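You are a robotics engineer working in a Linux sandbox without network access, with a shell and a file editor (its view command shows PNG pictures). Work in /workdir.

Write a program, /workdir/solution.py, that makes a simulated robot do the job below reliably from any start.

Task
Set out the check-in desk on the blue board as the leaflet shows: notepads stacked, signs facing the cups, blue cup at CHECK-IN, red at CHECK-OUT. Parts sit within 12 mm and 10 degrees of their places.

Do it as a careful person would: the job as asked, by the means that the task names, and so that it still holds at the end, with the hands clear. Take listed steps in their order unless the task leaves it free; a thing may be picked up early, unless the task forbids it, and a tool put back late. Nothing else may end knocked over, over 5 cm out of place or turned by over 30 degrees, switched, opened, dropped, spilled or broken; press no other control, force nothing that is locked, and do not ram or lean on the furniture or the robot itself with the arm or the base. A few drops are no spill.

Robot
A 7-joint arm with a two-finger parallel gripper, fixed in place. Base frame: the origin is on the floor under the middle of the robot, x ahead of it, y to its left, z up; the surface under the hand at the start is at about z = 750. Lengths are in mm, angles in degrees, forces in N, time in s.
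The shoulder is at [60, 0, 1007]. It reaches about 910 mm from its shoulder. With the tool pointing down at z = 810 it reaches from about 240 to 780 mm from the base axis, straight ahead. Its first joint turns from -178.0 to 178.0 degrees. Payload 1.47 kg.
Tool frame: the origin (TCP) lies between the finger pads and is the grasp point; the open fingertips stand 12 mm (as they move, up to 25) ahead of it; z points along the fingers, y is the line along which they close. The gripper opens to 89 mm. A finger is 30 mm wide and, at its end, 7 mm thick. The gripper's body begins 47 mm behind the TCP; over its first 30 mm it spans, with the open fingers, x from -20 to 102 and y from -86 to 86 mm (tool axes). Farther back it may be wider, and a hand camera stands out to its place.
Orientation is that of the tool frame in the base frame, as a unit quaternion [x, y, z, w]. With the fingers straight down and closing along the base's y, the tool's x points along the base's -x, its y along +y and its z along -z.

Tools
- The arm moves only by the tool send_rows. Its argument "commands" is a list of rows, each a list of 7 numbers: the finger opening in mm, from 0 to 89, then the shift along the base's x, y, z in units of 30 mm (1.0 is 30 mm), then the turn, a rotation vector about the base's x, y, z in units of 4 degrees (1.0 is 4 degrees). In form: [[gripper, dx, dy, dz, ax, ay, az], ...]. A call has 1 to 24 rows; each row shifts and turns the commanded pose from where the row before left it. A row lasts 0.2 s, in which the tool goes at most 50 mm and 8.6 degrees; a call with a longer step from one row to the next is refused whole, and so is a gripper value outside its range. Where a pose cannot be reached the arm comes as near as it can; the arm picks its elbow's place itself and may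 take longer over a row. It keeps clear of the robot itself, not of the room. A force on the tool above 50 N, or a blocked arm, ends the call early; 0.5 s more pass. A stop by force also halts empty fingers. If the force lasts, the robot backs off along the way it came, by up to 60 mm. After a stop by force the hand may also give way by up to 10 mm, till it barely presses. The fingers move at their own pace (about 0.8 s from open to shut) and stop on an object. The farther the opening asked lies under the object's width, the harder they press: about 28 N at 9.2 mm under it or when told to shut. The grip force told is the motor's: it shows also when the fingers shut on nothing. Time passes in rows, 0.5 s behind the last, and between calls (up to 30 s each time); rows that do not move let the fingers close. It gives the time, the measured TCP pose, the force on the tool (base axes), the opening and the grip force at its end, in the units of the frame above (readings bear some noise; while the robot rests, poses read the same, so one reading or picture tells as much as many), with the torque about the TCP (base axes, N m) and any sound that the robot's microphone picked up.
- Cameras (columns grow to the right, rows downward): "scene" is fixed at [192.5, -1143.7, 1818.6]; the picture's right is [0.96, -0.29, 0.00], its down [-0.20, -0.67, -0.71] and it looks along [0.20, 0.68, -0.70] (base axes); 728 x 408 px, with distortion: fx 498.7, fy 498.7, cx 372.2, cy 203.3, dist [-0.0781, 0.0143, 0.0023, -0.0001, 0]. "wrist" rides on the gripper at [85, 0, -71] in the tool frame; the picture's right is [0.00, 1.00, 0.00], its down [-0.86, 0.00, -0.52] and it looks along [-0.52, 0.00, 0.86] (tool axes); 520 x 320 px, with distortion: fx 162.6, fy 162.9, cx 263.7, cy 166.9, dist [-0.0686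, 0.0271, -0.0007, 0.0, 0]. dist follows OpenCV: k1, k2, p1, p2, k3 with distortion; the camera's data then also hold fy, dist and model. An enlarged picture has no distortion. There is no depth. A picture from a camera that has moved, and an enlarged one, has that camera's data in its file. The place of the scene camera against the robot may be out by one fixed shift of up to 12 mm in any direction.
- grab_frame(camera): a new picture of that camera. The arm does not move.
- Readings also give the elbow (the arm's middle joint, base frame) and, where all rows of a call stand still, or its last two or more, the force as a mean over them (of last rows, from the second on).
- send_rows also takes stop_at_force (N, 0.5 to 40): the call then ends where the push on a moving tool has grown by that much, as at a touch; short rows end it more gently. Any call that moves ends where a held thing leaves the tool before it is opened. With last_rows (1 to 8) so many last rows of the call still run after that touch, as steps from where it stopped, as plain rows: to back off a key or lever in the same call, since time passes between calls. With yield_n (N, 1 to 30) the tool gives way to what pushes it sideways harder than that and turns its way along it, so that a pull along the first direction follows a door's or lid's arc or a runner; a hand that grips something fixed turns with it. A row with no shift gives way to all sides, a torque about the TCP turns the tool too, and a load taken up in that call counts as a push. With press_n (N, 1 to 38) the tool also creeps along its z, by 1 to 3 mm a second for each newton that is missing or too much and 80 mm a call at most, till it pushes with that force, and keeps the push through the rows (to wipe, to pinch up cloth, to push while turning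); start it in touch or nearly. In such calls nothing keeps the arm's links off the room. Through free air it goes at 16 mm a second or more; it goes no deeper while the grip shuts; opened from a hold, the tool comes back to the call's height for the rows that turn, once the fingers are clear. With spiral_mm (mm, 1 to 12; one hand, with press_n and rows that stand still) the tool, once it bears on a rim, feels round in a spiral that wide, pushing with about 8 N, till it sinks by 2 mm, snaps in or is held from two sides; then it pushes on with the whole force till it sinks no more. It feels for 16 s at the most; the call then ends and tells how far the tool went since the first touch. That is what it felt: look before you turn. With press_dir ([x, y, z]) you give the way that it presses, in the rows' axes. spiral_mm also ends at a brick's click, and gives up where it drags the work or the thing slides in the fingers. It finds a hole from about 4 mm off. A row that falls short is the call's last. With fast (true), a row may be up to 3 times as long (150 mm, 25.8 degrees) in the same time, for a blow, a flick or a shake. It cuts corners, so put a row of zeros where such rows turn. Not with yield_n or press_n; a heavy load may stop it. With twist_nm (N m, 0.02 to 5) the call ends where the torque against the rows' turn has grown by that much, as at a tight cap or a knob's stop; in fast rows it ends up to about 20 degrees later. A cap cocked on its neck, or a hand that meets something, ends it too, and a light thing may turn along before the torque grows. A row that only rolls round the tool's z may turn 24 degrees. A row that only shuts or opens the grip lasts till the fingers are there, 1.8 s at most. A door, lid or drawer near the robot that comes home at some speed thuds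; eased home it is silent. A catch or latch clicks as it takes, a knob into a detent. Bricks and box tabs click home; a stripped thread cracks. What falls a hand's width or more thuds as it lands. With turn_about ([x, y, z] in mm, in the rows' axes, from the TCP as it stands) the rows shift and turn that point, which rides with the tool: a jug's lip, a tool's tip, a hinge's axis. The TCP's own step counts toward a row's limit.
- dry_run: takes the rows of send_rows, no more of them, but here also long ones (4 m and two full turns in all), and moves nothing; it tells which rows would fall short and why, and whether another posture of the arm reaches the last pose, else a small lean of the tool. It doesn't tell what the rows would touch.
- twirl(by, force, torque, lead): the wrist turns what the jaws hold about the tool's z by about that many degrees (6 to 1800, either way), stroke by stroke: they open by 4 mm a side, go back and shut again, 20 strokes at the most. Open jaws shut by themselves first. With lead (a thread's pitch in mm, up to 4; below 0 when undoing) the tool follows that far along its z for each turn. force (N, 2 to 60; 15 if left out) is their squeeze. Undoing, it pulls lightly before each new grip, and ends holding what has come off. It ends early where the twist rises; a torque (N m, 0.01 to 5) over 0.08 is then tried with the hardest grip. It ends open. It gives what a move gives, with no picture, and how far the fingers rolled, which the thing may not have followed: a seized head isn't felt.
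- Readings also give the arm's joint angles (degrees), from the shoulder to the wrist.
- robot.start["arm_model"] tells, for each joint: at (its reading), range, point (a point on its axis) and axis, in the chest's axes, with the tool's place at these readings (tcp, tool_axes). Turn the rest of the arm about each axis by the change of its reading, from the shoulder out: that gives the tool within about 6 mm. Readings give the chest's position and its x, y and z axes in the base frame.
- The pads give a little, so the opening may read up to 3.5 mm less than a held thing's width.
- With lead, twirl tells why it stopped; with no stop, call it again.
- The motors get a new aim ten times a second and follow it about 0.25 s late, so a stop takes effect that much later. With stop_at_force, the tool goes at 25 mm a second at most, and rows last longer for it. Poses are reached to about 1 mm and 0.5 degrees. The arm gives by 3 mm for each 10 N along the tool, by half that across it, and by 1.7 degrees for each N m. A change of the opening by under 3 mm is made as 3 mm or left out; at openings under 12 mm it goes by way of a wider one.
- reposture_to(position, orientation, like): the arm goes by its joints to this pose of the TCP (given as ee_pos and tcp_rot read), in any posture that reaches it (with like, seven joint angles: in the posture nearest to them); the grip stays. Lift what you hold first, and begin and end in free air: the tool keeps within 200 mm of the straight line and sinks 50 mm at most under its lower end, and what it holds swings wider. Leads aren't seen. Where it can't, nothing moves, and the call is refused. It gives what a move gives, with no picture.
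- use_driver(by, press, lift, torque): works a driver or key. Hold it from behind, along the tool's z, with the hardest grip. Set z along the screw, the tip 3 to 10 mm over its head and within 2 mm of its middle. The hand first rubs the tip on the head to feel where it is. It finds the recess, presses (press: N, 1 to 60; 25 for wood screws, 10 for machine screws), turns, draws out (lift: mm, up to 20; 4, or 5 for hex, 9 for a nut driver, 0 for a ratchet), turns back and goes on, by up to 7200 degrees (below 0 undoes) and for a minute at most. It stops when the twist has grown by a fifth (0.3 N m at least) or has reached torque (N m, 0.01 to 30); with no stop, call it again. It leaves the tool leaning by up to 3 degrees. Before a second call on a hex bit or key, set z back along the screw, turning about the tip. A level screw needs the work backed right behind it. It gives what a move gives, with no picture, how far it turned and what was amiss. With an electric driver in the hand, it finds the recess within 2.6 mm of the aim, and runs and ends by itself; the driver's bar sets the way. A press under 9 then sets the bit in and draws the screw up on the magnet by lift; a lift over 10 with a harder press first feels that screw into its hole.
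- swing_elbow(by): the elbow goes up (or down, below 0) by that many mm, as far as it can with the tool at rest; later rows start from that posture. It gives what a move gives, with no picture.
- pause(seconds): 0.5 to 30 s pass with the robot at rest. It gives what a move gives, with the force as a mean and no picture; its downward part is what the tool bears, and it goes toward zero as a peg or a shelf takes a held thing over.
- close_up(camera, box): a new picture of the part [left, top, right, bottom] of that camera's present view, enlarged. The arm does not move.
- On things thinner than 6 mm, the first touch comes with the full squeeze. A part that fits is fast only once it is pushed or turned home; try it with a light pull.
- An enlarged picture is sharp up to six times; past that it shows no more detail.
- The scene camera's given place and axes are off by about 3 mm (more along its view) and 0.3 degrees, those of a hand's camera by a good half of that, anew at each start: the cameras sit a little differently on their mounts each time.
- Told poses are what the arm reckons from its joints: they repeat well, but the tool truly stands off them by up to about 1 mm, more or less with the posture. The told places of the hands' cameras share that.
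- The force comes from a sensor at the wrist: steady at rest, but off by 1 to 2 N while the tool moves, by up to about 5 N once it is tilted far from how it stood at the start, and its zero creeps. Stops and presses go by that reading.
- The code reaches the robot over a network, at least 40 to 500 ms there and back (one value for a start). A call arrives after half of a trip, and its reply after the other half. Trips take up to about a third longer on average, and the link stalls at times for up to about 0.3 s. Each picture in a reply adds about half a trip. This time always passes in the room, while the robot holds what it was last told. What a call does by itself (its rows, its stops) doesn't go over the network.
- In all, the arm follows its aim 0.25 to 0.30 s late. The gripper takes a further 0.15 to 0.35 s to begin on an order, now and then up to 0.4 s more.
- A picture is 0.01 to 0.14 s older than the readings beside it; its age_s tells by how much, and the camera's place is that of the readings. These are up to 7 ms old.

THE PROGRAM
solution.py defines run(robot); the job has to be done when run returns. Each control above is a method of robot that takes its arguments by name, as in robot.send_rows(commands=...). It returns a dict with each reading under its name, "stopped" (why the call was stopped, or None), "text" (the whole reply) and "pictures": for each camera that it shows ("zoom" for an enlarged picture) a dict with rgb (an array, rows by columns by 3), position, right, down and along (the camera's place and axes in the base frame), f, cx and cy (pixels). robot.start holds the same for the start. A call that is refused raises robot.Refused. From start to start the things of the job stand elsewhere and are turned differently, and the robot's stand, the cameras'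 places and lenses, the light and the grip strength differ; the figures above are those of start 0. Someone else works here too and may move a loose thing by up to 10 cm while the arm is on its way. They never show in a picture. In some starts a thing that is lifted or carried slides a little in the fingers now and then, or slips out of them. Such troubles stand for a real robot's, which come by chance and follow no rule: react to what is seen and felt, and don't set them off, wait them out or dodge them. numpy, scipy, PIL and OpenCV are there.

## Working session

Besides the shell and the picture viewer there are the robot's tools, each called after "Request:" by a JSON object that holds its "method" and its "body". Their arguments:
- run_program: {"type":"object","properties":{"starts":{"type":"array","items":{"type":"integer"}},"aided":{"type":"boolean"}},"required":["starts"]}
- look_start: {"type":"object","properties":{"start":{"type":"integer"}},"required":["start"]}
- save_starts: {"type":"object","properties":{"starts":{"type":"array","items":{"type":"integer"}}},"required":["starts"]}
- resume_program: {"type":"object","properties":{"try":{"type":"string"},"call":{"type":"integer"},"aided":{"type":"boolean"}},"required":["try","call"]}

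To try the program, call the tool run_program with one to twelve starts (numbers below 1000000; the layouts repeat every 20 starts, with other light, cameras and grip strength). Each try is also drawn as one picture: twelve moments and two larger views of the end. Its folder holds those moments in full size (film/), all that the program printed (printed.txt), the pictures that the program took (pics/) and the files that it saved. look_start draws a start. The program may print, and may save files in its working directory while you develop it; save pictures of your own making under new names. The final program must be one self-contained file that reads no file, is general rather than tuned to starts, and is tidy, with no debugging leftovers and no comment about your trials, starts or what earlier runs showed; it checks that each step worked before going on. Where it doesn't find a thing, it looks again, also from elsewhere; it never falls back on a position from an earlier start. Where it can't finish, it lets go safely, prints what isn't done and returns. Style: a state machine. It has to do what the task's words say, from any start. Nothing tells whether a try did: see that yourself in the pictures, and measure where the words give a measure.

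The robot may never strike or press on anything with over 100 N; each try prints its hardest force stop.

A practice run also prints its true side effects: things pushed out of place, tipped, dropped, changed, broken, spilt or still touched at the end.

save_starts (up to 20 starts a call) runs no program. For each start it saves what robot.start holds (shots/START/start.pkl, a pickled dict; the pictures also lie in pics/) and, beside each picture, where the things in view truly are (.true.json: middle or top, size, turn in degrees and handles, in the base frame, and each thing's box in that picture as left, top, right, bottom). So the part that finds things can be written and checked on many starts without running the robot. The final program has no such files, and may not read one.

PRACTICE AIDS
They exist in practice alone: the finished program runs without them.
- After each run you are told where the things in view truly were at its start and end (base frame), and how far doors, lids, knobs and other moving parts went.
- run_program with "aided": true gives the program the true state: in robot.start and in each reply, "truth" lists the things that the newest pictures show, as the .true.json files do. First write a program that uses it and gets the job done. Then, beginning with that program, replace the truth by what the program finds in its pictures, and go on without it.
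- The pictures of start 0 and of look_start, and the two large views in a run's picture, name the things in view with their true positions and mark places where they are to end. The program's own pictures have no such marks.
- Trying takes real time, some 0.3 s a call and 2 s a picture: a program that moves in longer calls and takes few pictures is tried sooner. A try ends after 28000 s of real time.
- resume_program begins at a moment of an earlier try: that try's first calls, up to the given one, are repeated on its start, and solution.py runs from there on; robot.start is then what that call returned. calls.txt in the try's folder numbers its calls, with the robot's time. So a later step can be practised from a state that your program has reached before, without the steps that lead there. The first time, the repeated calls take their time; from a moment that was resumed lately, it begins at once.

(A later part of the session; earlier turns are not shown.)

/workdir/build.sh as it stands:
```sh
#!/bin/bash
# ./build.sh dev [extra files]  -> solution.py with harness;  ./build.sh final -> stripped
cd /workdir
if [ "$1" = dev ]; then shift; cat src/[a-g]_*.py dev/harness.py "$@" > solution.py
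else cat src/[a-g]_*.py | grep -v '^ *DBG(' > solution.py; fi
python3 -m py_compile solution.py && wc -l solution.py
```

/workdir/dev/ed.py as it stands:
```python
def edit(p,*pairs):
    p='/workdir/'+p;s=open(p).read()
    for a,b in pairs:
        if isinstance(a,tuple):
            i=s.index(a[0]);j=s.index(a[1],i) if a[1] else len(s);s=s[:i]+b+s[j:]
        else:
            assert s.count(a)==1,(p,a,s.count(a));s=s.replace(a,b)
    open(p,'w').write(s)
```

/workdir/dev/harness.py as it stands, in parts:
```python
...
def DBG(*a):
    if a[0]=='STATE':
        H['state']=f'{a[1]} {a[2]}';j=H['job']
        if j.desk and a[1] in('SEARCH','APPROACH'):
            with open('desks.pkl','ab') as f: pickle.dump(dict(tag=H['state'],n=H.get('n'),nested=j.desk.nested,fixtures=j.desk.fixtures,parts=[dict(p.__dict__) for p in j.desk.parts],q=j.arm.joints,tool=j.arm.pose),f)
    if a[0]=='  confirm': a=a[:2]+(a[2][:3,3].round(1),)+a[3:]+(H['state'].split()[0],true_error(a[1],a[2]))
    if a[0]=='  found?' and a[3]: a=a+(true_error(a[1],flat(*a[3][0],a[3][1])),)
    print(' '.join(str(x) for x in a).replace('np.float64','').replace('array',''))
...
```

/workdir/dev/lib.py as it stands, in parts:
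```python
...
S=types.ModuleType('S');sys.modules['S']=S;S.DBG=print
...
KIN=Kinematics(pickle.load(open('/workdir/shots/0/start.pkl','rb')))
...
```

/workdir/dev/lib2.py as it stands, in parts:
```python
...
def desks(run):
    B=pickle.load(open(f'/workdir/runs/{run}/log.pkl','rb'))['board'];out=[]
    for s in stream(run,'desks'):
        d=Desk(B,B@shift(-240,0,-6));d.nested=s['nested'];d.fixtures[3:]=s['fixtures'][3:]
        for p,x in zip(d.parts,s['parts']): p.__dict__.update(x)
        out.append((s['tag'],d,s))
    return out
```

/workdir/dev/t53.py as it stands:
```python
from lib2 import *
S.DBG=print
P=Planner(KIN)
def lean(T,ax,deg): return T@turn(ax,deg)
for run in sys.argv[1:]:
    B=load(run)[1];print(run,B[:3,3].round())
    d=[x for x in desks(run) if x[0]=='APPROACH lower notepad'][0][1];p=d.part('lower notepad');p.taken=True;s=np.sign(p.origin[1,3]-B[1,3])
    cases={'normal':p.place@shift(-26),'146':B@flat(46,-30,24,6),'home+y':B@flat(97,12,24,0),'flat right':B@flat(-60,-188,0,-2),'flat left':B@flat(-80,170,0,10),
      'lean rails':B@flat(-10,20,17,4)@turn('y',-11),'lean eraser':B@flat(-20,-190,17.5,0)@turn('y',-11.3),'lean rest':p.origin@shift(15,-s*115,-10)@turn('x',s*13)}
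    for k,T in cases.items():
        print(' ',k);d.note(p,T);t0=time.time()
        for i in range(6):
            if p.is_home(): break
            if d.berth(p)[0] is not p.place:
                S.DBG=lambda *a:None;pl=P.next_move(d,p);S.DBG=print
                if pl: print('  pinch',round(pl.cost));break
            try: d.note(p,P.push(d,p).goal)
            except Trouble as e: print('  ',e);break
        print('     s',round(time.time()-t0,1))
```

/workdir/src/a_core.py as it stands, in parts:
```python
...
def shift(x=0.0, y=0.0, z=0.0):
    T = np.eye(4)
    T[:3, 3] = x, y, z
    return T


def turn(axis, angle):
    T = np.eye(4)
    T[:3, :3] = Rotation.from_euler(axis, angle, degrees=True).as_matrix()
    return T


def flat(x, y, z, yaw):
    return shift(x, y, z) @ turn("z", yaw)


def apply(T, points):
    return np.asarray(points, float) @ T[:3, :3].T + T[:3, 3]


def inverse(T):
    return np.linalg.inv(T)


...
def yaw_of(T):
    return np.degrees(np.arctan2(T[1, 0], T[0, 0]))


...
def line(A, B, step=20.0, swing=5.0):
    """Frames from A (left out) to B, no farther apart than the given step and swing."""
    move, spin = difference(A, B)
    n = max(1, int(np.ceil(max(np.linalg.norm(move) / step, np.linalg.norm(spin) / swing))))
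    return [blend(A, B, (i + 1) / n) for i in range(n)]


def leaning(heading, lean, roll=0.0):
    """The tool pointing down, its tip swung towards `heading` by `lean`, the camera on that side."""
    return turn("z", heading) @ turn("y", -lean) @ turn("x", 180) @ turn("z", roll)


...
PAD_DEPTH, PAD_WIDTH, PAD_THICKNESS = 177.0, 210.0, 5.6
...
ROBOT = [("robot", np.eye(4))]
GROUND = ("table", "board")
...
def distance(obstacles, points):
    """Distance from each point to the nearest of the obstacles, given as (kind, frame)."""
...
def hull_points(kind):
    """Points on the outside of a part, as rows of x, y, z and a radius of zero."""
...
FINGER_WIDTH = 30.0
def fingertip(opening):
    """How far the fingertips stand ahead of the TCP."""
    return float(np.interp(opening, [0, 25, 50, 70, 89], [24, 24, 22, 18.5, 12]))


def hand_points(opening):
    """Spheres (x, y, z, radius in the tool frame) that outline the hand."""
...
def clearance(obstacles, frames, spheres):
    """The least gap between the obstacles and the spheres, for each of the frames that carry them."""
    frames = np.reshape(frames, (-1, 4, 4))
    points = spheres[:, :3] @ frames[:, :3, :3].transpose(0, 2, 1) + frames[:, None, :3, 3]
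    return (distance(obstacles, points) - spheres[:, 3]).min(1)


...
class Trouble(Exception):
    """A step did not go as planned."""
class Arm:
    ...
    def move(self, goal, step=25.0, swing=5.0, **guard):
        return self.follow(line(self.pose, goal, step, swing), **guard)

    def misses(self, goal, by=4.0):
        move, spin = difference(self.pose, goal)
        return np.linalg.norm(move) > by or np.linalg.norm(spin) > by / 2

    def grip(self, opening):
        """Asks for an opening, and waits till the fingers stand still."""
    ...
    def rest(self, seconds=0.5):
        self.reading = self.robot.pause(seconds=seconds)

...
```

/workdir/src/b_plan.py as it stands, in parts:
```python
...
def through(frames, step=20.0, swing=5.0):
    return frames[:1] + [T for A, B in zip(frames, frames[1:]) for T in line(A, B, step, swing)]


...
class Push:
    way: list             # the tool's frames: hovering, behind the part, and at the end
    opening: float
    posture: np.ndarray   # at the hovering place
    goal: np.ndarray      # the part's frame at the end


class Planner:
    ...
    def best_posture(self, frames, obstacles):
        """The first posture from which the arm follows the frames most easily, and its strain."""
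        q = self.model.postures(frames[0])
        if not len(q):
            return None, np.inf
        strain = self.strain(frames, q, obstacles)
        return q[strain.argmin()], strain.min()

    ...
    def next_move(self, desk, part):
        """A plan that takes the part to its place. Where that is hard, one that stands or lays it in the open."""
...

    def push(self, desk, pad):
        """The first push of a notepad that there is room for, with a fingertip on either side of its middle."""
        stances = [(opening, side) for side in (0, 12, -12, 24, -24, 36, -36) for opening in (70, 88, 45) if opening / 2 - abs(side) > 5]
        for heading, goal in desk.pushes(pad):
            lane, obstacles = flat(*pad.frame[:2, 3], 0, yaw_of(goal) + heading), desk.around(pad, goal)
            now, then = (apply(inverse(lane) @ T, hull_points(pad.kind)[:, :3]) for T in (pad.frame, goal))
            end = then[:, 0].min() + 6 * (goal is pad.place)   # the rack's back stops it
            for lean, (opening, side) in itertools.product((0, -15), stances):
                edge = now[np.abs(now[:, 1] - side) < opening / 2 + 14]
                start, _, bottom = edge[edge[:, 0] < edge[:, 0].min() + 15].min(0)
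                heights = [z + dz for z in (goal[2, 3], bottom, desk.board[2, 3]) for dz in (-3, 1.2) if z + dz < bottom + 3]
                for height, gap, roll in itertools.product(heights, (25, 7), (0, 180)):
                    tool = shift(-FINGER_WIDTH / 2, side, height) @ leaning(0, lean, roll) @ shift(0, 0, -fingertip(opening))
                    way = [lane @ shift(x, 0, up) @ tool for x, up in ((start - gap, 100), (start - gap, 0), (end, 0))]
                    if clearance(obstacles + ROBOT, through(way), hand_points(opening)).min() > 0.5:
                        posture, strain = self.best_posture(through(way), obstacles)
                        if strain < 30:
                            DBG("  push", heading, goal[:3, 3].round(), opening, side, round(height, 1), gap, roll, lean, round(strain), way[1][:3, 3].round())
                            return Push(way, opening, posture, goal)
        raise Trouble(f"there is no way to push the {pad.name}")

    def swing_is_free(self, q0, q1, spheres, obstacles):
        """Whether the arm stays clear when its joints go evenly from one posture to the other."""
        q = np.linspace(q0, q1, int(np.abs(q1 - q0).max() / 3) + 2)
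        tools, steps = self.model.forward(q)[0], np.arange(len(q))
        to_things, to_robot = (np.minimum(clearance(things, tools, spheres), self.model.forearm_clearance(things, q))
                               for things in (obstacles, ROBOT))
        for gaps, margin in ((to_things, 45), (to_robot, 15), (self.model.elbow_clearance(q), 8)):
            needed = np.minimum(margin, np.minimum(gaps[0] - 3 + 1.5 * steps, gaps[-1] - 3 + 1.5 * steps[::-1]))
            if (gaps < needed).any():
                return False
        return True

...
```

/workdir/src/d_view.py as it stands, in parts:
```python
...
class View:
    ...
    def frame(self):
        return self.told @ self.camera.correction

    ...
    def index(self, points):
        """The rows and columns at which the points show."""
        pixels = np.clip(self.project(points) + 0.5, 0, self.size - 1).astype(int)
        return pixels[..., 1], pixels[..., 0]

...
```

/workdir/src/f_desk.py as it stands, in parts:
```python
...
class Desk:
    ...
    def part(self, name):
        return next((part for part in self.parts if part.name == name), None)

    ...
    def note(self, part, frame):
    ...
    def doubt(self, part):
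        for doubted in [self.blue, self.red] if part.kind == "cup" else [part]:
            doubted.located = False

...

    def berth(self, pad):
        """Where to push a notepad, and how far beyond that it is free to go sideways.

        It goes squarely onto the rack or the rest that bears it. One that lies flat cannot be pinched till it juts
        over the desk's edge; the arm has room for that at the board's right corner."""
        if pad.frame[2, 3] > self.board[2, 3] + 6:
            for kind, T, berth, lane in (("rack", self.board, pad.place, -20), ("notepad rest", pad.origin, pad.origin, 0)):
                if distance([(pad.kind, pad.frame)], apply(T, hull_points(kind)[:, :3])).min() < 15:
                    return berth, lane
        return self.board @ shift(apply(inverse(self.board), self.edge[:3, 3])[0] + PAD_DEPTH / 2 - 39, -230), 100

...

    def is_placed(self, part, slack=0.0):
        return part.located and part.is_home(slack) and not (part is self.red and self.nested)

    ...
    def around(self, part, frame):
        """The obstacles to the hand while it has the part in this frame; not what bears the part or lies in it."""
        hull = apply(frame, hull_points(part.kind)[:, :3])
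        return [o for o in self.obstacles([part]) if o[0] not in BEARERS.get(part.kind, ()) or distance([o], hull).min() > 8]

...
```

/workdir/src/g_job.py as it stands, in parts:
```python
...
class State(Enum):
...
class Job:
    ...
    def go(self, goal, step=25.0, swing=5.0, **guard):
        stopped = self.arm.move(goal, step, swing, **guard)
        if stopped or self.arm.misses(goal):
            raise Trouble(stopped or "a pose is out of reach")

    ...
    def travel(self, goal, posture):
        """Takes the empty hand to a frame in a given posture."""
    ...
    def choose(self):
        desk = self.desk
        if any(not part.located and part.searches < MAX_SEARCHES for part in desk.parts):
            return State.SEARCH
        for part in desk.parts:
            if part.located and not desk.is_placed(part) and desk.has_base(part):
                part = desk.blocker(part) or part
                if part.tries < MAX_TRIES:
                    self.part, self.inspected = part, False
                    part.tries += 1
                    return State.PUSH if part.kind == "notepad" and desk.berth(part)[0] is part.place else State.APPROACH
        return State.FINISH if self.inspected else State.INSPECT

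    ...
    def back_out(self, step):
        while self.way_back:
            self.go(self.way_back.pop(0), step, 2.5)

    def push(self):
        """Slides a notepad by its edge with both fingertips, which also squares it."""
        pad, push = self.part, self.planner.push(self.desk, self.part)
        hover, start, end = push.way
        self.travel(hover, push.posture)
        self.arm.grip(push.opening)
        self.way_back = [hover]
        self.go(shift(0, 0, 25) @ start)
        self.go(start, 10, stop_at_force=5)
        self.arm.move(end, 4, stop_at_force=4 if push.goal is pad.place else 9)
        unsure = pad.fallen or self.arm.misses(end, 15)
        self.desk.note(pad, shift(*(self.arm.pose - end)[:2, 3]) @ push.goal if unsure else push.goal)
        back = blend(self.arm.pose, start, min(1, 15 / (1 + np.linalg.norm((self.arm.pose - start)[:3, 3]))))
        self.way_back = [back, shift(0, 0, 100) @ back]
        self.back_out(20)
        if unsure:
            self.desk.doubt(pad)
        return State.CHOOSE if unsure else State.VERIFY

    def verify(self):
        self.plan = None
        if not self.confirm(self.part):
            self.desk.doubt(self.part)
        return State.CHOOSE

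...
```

```bash
cd /workdir/dev; cat > t57.py <<'EOF'
from lib2 import *
P=Planner(KIN);S.DBG=lambda *a:0
for run in sys.argv[1:]:
    d=[x for x in desks(run) if x[0]=='APPROACH lower notepad'][0][1];p=d.part('lower notepad');p.taken=True;B=d.board
    out=[]
    for y in (-150,-170,-190,-210,-230):
        for yaw in (0,):
            d.note(p,flat(254,y,756,yaw));pl=P.next_move(d,p);out.append((y,pl and round(pl.cost)))
    print(run,B[1,3].round(),[(q.frame[:2,3].round()) for q in d.parts if q.kind=='notepad' and q is not p],out)
EOF
OMP_NUM_THREADS=1 python3 t57.py 029_start151 030_start154 029_start141 029_start142 029_start146 030_start152
```

```text
029_start151 0.0 [array([350., 401.])] [(-150, 20), (-170, 10), (-190, 10), (-210, 10), (-230, 10)]
030_start154 -1.0 [array([ 356., -418.])] [(-150, 20), (-170, 10), (-190, 10), (-210, 10), (-230, 10)]
029_start141 -51.0 [array([330., 396.])] [(-150, 18), (-170, 7), (-190, 7), (-210, 7), (-230, 7)]
029_start142 -50.0 [array([ 327., -466.])] [(-150, 18), (-170, 7), (-190, 7), (-210, 7), (-230, 7)]
029_start146 -100.0 [array([323., 294.])] [(-150, 17), (-170, 6), (-190, 5), (-210, 5), (-230, 5)]
030_start152 -200.0 [array([ 341., -605.])] [(-150, 21), (-170, 11), (-190, 11), (-210, 10), (-230, 10)]
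```

```bash
cd /workdir && cat > /tmp/e.py <<'EOF'
import sys; sys.path.insert(0,'dev')
from ed import edit
def cut(path,a,b,new):
    s=open(path).read();i=s.index(a);j=s.index(b);open(path,'w').write(s[:i]+new+s[j:])
cut('src/b_plan.py','    def push(self, desk, pad):','    def swing_is_free','''    def push(self, desk, pad):
        """The first push of a notepad that there is room for, with a fingertip on either side of its middle."""
        stances = [(opening, side) for side in (0, 12, -12, 24, -24, 36, -36) for opening in (70, 88, 45) if opening / 2 - abs(side) > 5]
        for heading, course in desk.pushes(pad):
            lanes, obstacles = [flat(*T[:2, 3], 0, yaw_of(T) + heading) for T in course], desk.around(pad, course[-1])
            hull, half = apply(inverse(lanes[0]) @ pad.frame, hull_points(pad.kind)[:, :3]), (PAD_WIDTH if heading % 180 else PAD_DEPTH) / 2
            for lean, (opening, side) in itertools.product((0, -15), stances):
                edge = hull[np.abs(hull[:, 1] - side) < opening / 2 + 14]
                start, _, bottom = edge[edge[:, 0] < edge[:, 0].min() + 15].min(0)
                heights = [z + dz for z in (course[-1][2, 3], bottom, desk.board[2, 3]) for dz in (-3, 1.2) if z + dz < bottom + 3]
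                for height, gap, roll in itertools.product(heights, (25, 7), (0, 180)):
                    tool = shift(-FINGER_WIDTH / 2, side, height) @ leaning(0, lean, roll) @ shift(0, 0, -fingertip(opening))
                    way = [lanes[0] @ shift(start - gap, 0, up) @ tool for up in (100, 0)] + [lane @ shift(-half) @ tool for lane in lanes[1:]]
                    if clearance(obstacles + ROBOT, through(way), hand_points(opening)).min() > 0.5:
                        posture, strain = self.best_posture(through(way), obstacles)
                        if strain < 30:
                            DBG("  push", heading, len(course), course[-1][:3, 3].round(), opening, side, round(height, 1), gap, roll, lean, round(strain), way[1][:3, 3].round())
                            return Push(way, opening, posture, course[-1])
        raise Trouble(f"there is no way to push the {pad.name}")

''')
edit('src/b_plan.py',("hovering, behind the part, and at the end","hovering, behind the part, and on to the end"))
cut('src/f_desk.py','    def berth(self, pad):','    def is_placed','''    def touches(self, pad, kind, frame):
        """Whether a notepad lies or leans on the rack or on a rest."""
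        return (pad.frame[2, 3] > self.board[2, 3] + 6
                and distance([(pad.kind, pad.frame)], apply(frame, hull_points(kind)[:, :3])).min() < 15)

    def is_on_rack(self, part):
        return part.kind == "notepad" and self.touches(part, "rack", self.board)

    def pushes(self, pad):
        """Pushes that help a notepad on: the heading of each in the pad's frame, and the frames that the pad goes through.

        It goes home on the rack, or back up the rest that it leans on. One that lies flat cannot be pinched
        till it juts over the desk's edge; the arm has room for that to the right of its base."""
        if self.is_on_rack(pad):
            return self.straight_pushes(pad, pad.place @ shift(6), -26)   # the rack's back stops it
        if self.touches(pad, "notepad rest", pad.origin):
            return self.straight_pushes(pad, flat(*pad.origin[:3, 3], yaw_of(pad.frame)), 0, 80)
        berth = flat(self.edge[0, 3] + PAD_DEPTH / 2 - 39, min(pad.frame[1, 3], -185), self.board[2, 3], yaw_of(self.board))
        if abs(yaw_of(inverse(berth) @ pad.frame)) > 18:
            return self.turning_pushes(pad, berth)
        return self.straight_pushes(pad, berth, 100)

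    @staticmethod
    def straight_pushes(pad, berth, lane, longest=1000):
        """Sideways, which is free `lane` beyond the berth, and then along the berth's line."""
        x, y, _ = apply(inverse(berth), pad.frame[:3, 3])
        steps = [(-x, 0) if abs(y) < 7 else (0, -y)]
        if abs(y) >= 7 and abs(x - lane) > 10:
            steps.insert(int(x < lane + 45), (lane - x, 0))
        return [(np.degrees(np.arctan2(dy, dx)), [berth @ shift(x, y), berth @ shift(x, y) @ shift(*np.clip((dx, dy), -longest, longest))])
                for dx, dy in steps]

    def turning_pushes(self, pad, berth):
        """Curves along which a notepad that lies askew turns square, or half of the way; the nearest to the berth first."""
        here, skew = flat(*pad.frame[:2, 3], berth[2, 3], yaw_of(pad.frame)), yaw_of(inverse(berth) @ pad.frame)
        things, curves = [o for o in self.obstacles([pad]) if o[0] not in GROUND], []
        for heading, share in itertools.product((0, 90, 180, 270), (1, 0.5)):
            pivot = turn("z", heading) @ shift(0, -180 * np.sign(skew))
            course = [here @ pivot @ turn("z", -angle) @ inverse(pivot) for angle in np.linspace(0, share * skew, 6)]
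            x, y, _ = apply(inverse(berth), course[-1][:3, 3])
            if x > -5 and clearance(things, course[2:], hull_points(pad.kind)).min() > 0:
                curves.append((np.hypot(x, y) - 400 * share, heading, course))
        return [curve[1:] for curve in sorted(curves, key=lambda curve: curve[0])]

''')
cut('src/g_job.py','    def push(self):','    def verify(self):','''    def push(self):
        """Slides a notepad by its edge with both fingertips, which also squares it. After a jolt it goes on while the pad gives way."""
        arm, pad, push = self.arm, self.part, self.planner.push(self.desk, self.part)
        hover, start, *course = push.way
        self.travel(hover, push.posture)
        arm.grip(push.opening)
        self.way_back = [hover]
        self.go(shift(0, 0, 25) @ start)
        self.go(start, 10, stop_at_force=5)
        for goal in course:
            last = hover
            while arm.move(goal, 4, 1, stop_at_force=4) and arm.misses(goal, 12) and arm.misses(last, 2):
                last = arm.pose
        unsure = pad.fallen or len(course) > 1 or arm.misses(course[-1], 12)
        self.desk.note(pad, shift(*(arm.pose - course[-1])[:2, 3]) @ push.goal)
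        back = (push.way[-2] - push.way[-1])[:2, 3]
        self.way_back = [shift(*(15 * back / np.linalg.norm(back)), rise) @ arm.pose for rise in (0, 100)]
        self.back_out(20)
        if unsure:
            self.desk.doubt(pad)
        return State.CHOOSE if unsure else State.VERIFY

''')
edit('src/g_job.py',('''State.PUSH if part.kind == "notepad" and desk.berth(part)[0] is part.place else''','''State.PUSH if desk.is_on_rack(part) else'''))
EOF
python3 /tmp/e.py; ./build.sh dev; cd dev; python3 - <<'EOF'
s=open('t53.py').read()
s=s.replace("d.berth(p)[0] is not p.place","not d.is_on_rack(p)").replace("try: d.note(p,P.push(d,p).goal)","try: g=P.push(d,p).goal;d.note(p,g@shift(-6*(abs(g[0,3]-p.place[0,3]-6)<1)))")
s=s.replace("'flat left':B@flat(-80,170,0,10),","'skew':flat(297,B[1,3]+100,756,-46),'skew2':flat(340,B[1,3]+40,756,-35),'skew3':flat(340,B[1,3]-150,756,30),")
open('t53.py','w').write(s)
EOF
OMP_NUM_THREADS=1 python3 t53.py 029_start151 029_start146 030_start152 2>&1 | grep -v '     s'| cut -c1-150
```

```text
2108 solution.py
029_start151 [445.   0. 756.]
  normal
  push 0.0 2 [548.   0. 780.] 70 0 777.0 25 0 0 0 [387.   0. 796.]
  146
  push 90.0 2 [491.   0. 780.] 45 -12 777.0 7 0 0 1 [ 503. -157.  799.]
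  push 0.0 2 [548.   0. 780.] 70 0 777.0 25 0 0 0 [362.   0. 796.]
  home+y
  push -90.0 2 [542.   0. 780.] 70 0 777.0 7 0 -15 1 [542. 135. 795.]
  flat right
  push 180.0 2 [ 254. -188.  756.] 88 0 757.2 25 0 0 14 [ 516. -188.  770.]
  pinch 10
  skew
  push 270 6 [256.  41. 756.] 70 0 757.2 25 0 0 23 [401. 201. 776.]
  push 0 6 [327.  27. 756.] 70 0 757.2 7 0 -15 30 [159.  83. 775.]
  push -90.0 2 [ 327. -185.  756.] 70 0 757.2 25 0 0 4 [327. 172. 776.]
  push 180.0 2 [ 254. -185.  756.] 70 0 757.2 25 0 0 11 [ 456. -185.  776.]
  pinch 10
  skew2
  push 270 6 [307. -63. 756.] 70 0 757.2 25 0 0 6 [423. 159. 776.]
  push -90.0 2 [ 308. -185.  756.] 70 0 757.2 25 0 0 6 [307.  82. 776.]
  push 180.0 2 [ 254. -185.  756.] 70 0 757.2 25 0 0 10 [ 437. -185.  776.]
  pinch 10
  skew3
  push 180 6 [ 250. -174.  756.] 70 0 757.2 25 0 0 6 [452. -85. 776.]
  pinch 10
  lean rails
  push -90.0 2 [435.   0. 780.] 70 0 762.8 25 0 0 1 [435. 168. 781.]
  push 0.0 2 [548.   0. 780.] 70 0 777.0 25 0 0 5 [306.   0. 796.]
  lean eraser
  push 180.0 2 [ 254. -190.  756.] 88 0 757.2 25 0 0 15 [ 552. -190.  770.]
  pinch 10
  lean rest
  pinch 9
029_start146 [ 444. -100.  756.]
  normal
  push 0.0 2 [ 547. -100.  780.] 70 0 777.0 25 0 0 0 [ 386. -100.  795.]
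  146
  push 90.0 2 [ 490. -100.  780.] 45 -12 777.0 7 0 0 1 [ 502. -257.  799.]
  push 0.0 2 [ 547. -100.  780.] 70 0 777.0 25 0 0 0 [ 361. -100.  795.]
  home+y
  push -90.0 2 [ 541. -100.  780.] 70 0 777.0 7 0 -15 1 [541.  35. 795.]
  flat right
  push 180.0 2 [ 254. -288.  756.] 88 0 757.2 25 0 0 4 [ 515. -288.  770.]
  pinch 5
  skew
  push 270 6 [256. -59. 756.] 70 0 757.2 25 0 0 9 [401. 101. 776.]
  push 90 6 [271.  12. 756.] 70 0 757.2 25 180 0 30 [ 200. -192.  776.]
  push -90.0 2 [ 271. -185.  756.] 70 24 757.2 25 0 0 17 [295. 157. 776.]
  push 180.0 2 [ 254. -185.  756.] 70 0 757.2 25 0 0 8 [ 400. -185.  776.]
  pinch 5
  skew2
  push 270 6 [ 307. -163.  756.] 70 0 757.2 25 0 0 6 [423.  59. 776.]
  push -90.0 2 [ 307. -185.  756.] 70 0 757.2 25 0 0 6 [307. -18. 776.]
  push 180.0 2 [ 254. -185.  756.] 70 0 757.2 25 0 0 10 [ 436. -185.  776.]
  pinch 5
  skew3
  push 180 6 [ 250. -274.  756.] 70 0 757.2 25 0 0 1 [ 452. -185.  776.]
  pinch 5
  lean rails
  push -90.0 2 [ 434. -100.  780.] 70 0 762.7 25 0 0 1 [434.  68. 781.]
  push 0.0 2 [ 547. -100.  780.] 70 0 777.0 25 0 0 3 [ 305. -100.  795.]
  lean eraser
  push 180.0 2 [ 254. -290.  756.] 88 0 757.2 25 0 0 6 [ 552. -290.  770.]
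  pinch 5
  lean rest
  pinch 5
030_start152 [ 445. -200.  756.]
  normal
  push 0.0 2 [ 548. -200.  780.] 70 0 777.0 25 0 0 0 [ 387. -200.  795.]
  146
  push 90.0 2 [ 491. -200.  780.] 45 -12 777.0 7 0 0 1 [ 503. -358.  799.]
  push 0.0 2 [ 548. -200.  780.] 70 0 777.0 25 0 0 0 [ 362. -200.  795.]
  home+y
  push -90.0 2 [ 542. -200.  780.] 70 0 777.0 7 0 -15 1 [542. -66. 795.]
  flat right
  push 180.0 2 [ 254. -388.  756.] 88 0 757.2 25 0 0 1 [ 516. -388.  770.]
  pinch 3
  skew
  push 270 6 [ 256. -160.  756.] 70 0 757.2 25 0 0 7 [401.   0. 776.]
  push 0 6 [ 327. -174.  756.] 70 -12 753.0 25 0 0 28 [ 133. -120.  771.]
  push -90.0 2 [ 327. -185.  756.] 70 0 757.2 25 0 0 4 [327. -29. 776.]
  push 180.0 2 [ 254. -185.  756.] 70 0 757.2 7 0 0 10 [ 438. -185.  776.]
  pinch 12
  skew2
  push 270 6 [ 307. -264.  756.] 70 0 757.2 25 0 0 2 [423. -42. 776.]
  push 180.0 2 [ 254. -264.  756.] 70 0 757.2 25 0 0 1 [ 436. -264.  776.]
  pinch 6
  skew3
  push 180 6 [ 250. -375.  756.] 70 0 757.2 25 0 0 1 [ 452. -286.  776.]
  pinch 3
  lean rails
  push -90.0 2 [ 435. -200.  780.] 70 0 762.7 25 0 0 1 [435. -33. 781.]
  push 0.0 2 [ 548. -200.  780.] 70 0 777.0 25 0 0 0 [ 306. -200.  795.]
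  lean eraser
  push 180.0 2 [ 254. -390.  756.] 88 0 757.2 25 0 0 1 [ 552. -390.  770.]
  pinch 3
  lean rest
  push 90.0 2 [357. 195. 790.] 70 0 757.0 25 0 0 1 [369. -29. 776.]
  push 90.0 2 [355. 230. 790.] 70 0 786.6 25 0 0 1 [364.  50. 805.]
  pinch 18
```

```bash
cd /workdir && ls && cat build.sh && wc -l src/*.py && ls dev
```

```text
__pycache__
build.sh
dev
old
pics
runs
shots
solution.py
src
start0
#!/bin/bash
# ./build.sh dev [extra files]  -> solution.py with harness;  ./build.sh final -> stripped
cd /workdir
if [ "$1" = dev ]; then shift; cat src/[a-g]_*.py dev/harness.py "$@" > solution.py
else cat src/[a-g]_*.py | grep -v '^ *DBG(' > solution.py; fi
python3 -m py_compile solution.py && wc -l solution.py
   374 src/a_core.py
   394 src/b_plan.py
   166 src/c_see.py
   234 src/d_view.py
   213 src/e_find.py
   296 src/f_desk.py
   388 src/g_job.py
  2065 total
a.txt
b.txt
base.py
cases.pkl
cases.py
cases14.pkl
cases19.pkl
drop.py
drop_3.py
drop_all.py
drop_h.py
drop_p.py
drops31.pkl
ed.py
exp1.py
f1.txt
f2.txt
fake.py
geo.py
grip.png
harn.py
harness.py
kin.py
leaflet.png
lib.py
lib2.py
log.pkl
logs.py
m.png
m0.png
m1.png
mc.py
mk_surveys.py
mont.py
pl.sh
sheet.png
show.sh
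slides.py
sum.py
surveys
t1.py
t10.py
t11.py
t12.py
t13.py
t14.py
t15.py
t15b.py
t16.py
t17.py
t18.py
t19.py
t2.py
t20.py
t21.py
t22.py
t23.py
t24.py
t25.py
t26.py
t27.py
t28.py
t29.py
t3.py
t30.py
t31.py
t32.py
t33.py
t34.py
t35.py
t36.py
t37.py
t38.py
t39.py
t4.py
t40.py
t41.py
t42.py
t43.py
t44.py
t45.py
t46.py
t47.py
t48.py
t49.py
t5.py
t50.py
t51.py
t52.py
t53.py
t54.py
t55.py
t56.py
t56b.py
t57.py
t6.py
t7.py
t8.py
t9.py
t9_0.pkl
t9_1.pkl
t9s.py
truecal.pkl
truecal.py
x1.py
x2.py
x3.py
x4.py
x5.py
x6.py
```

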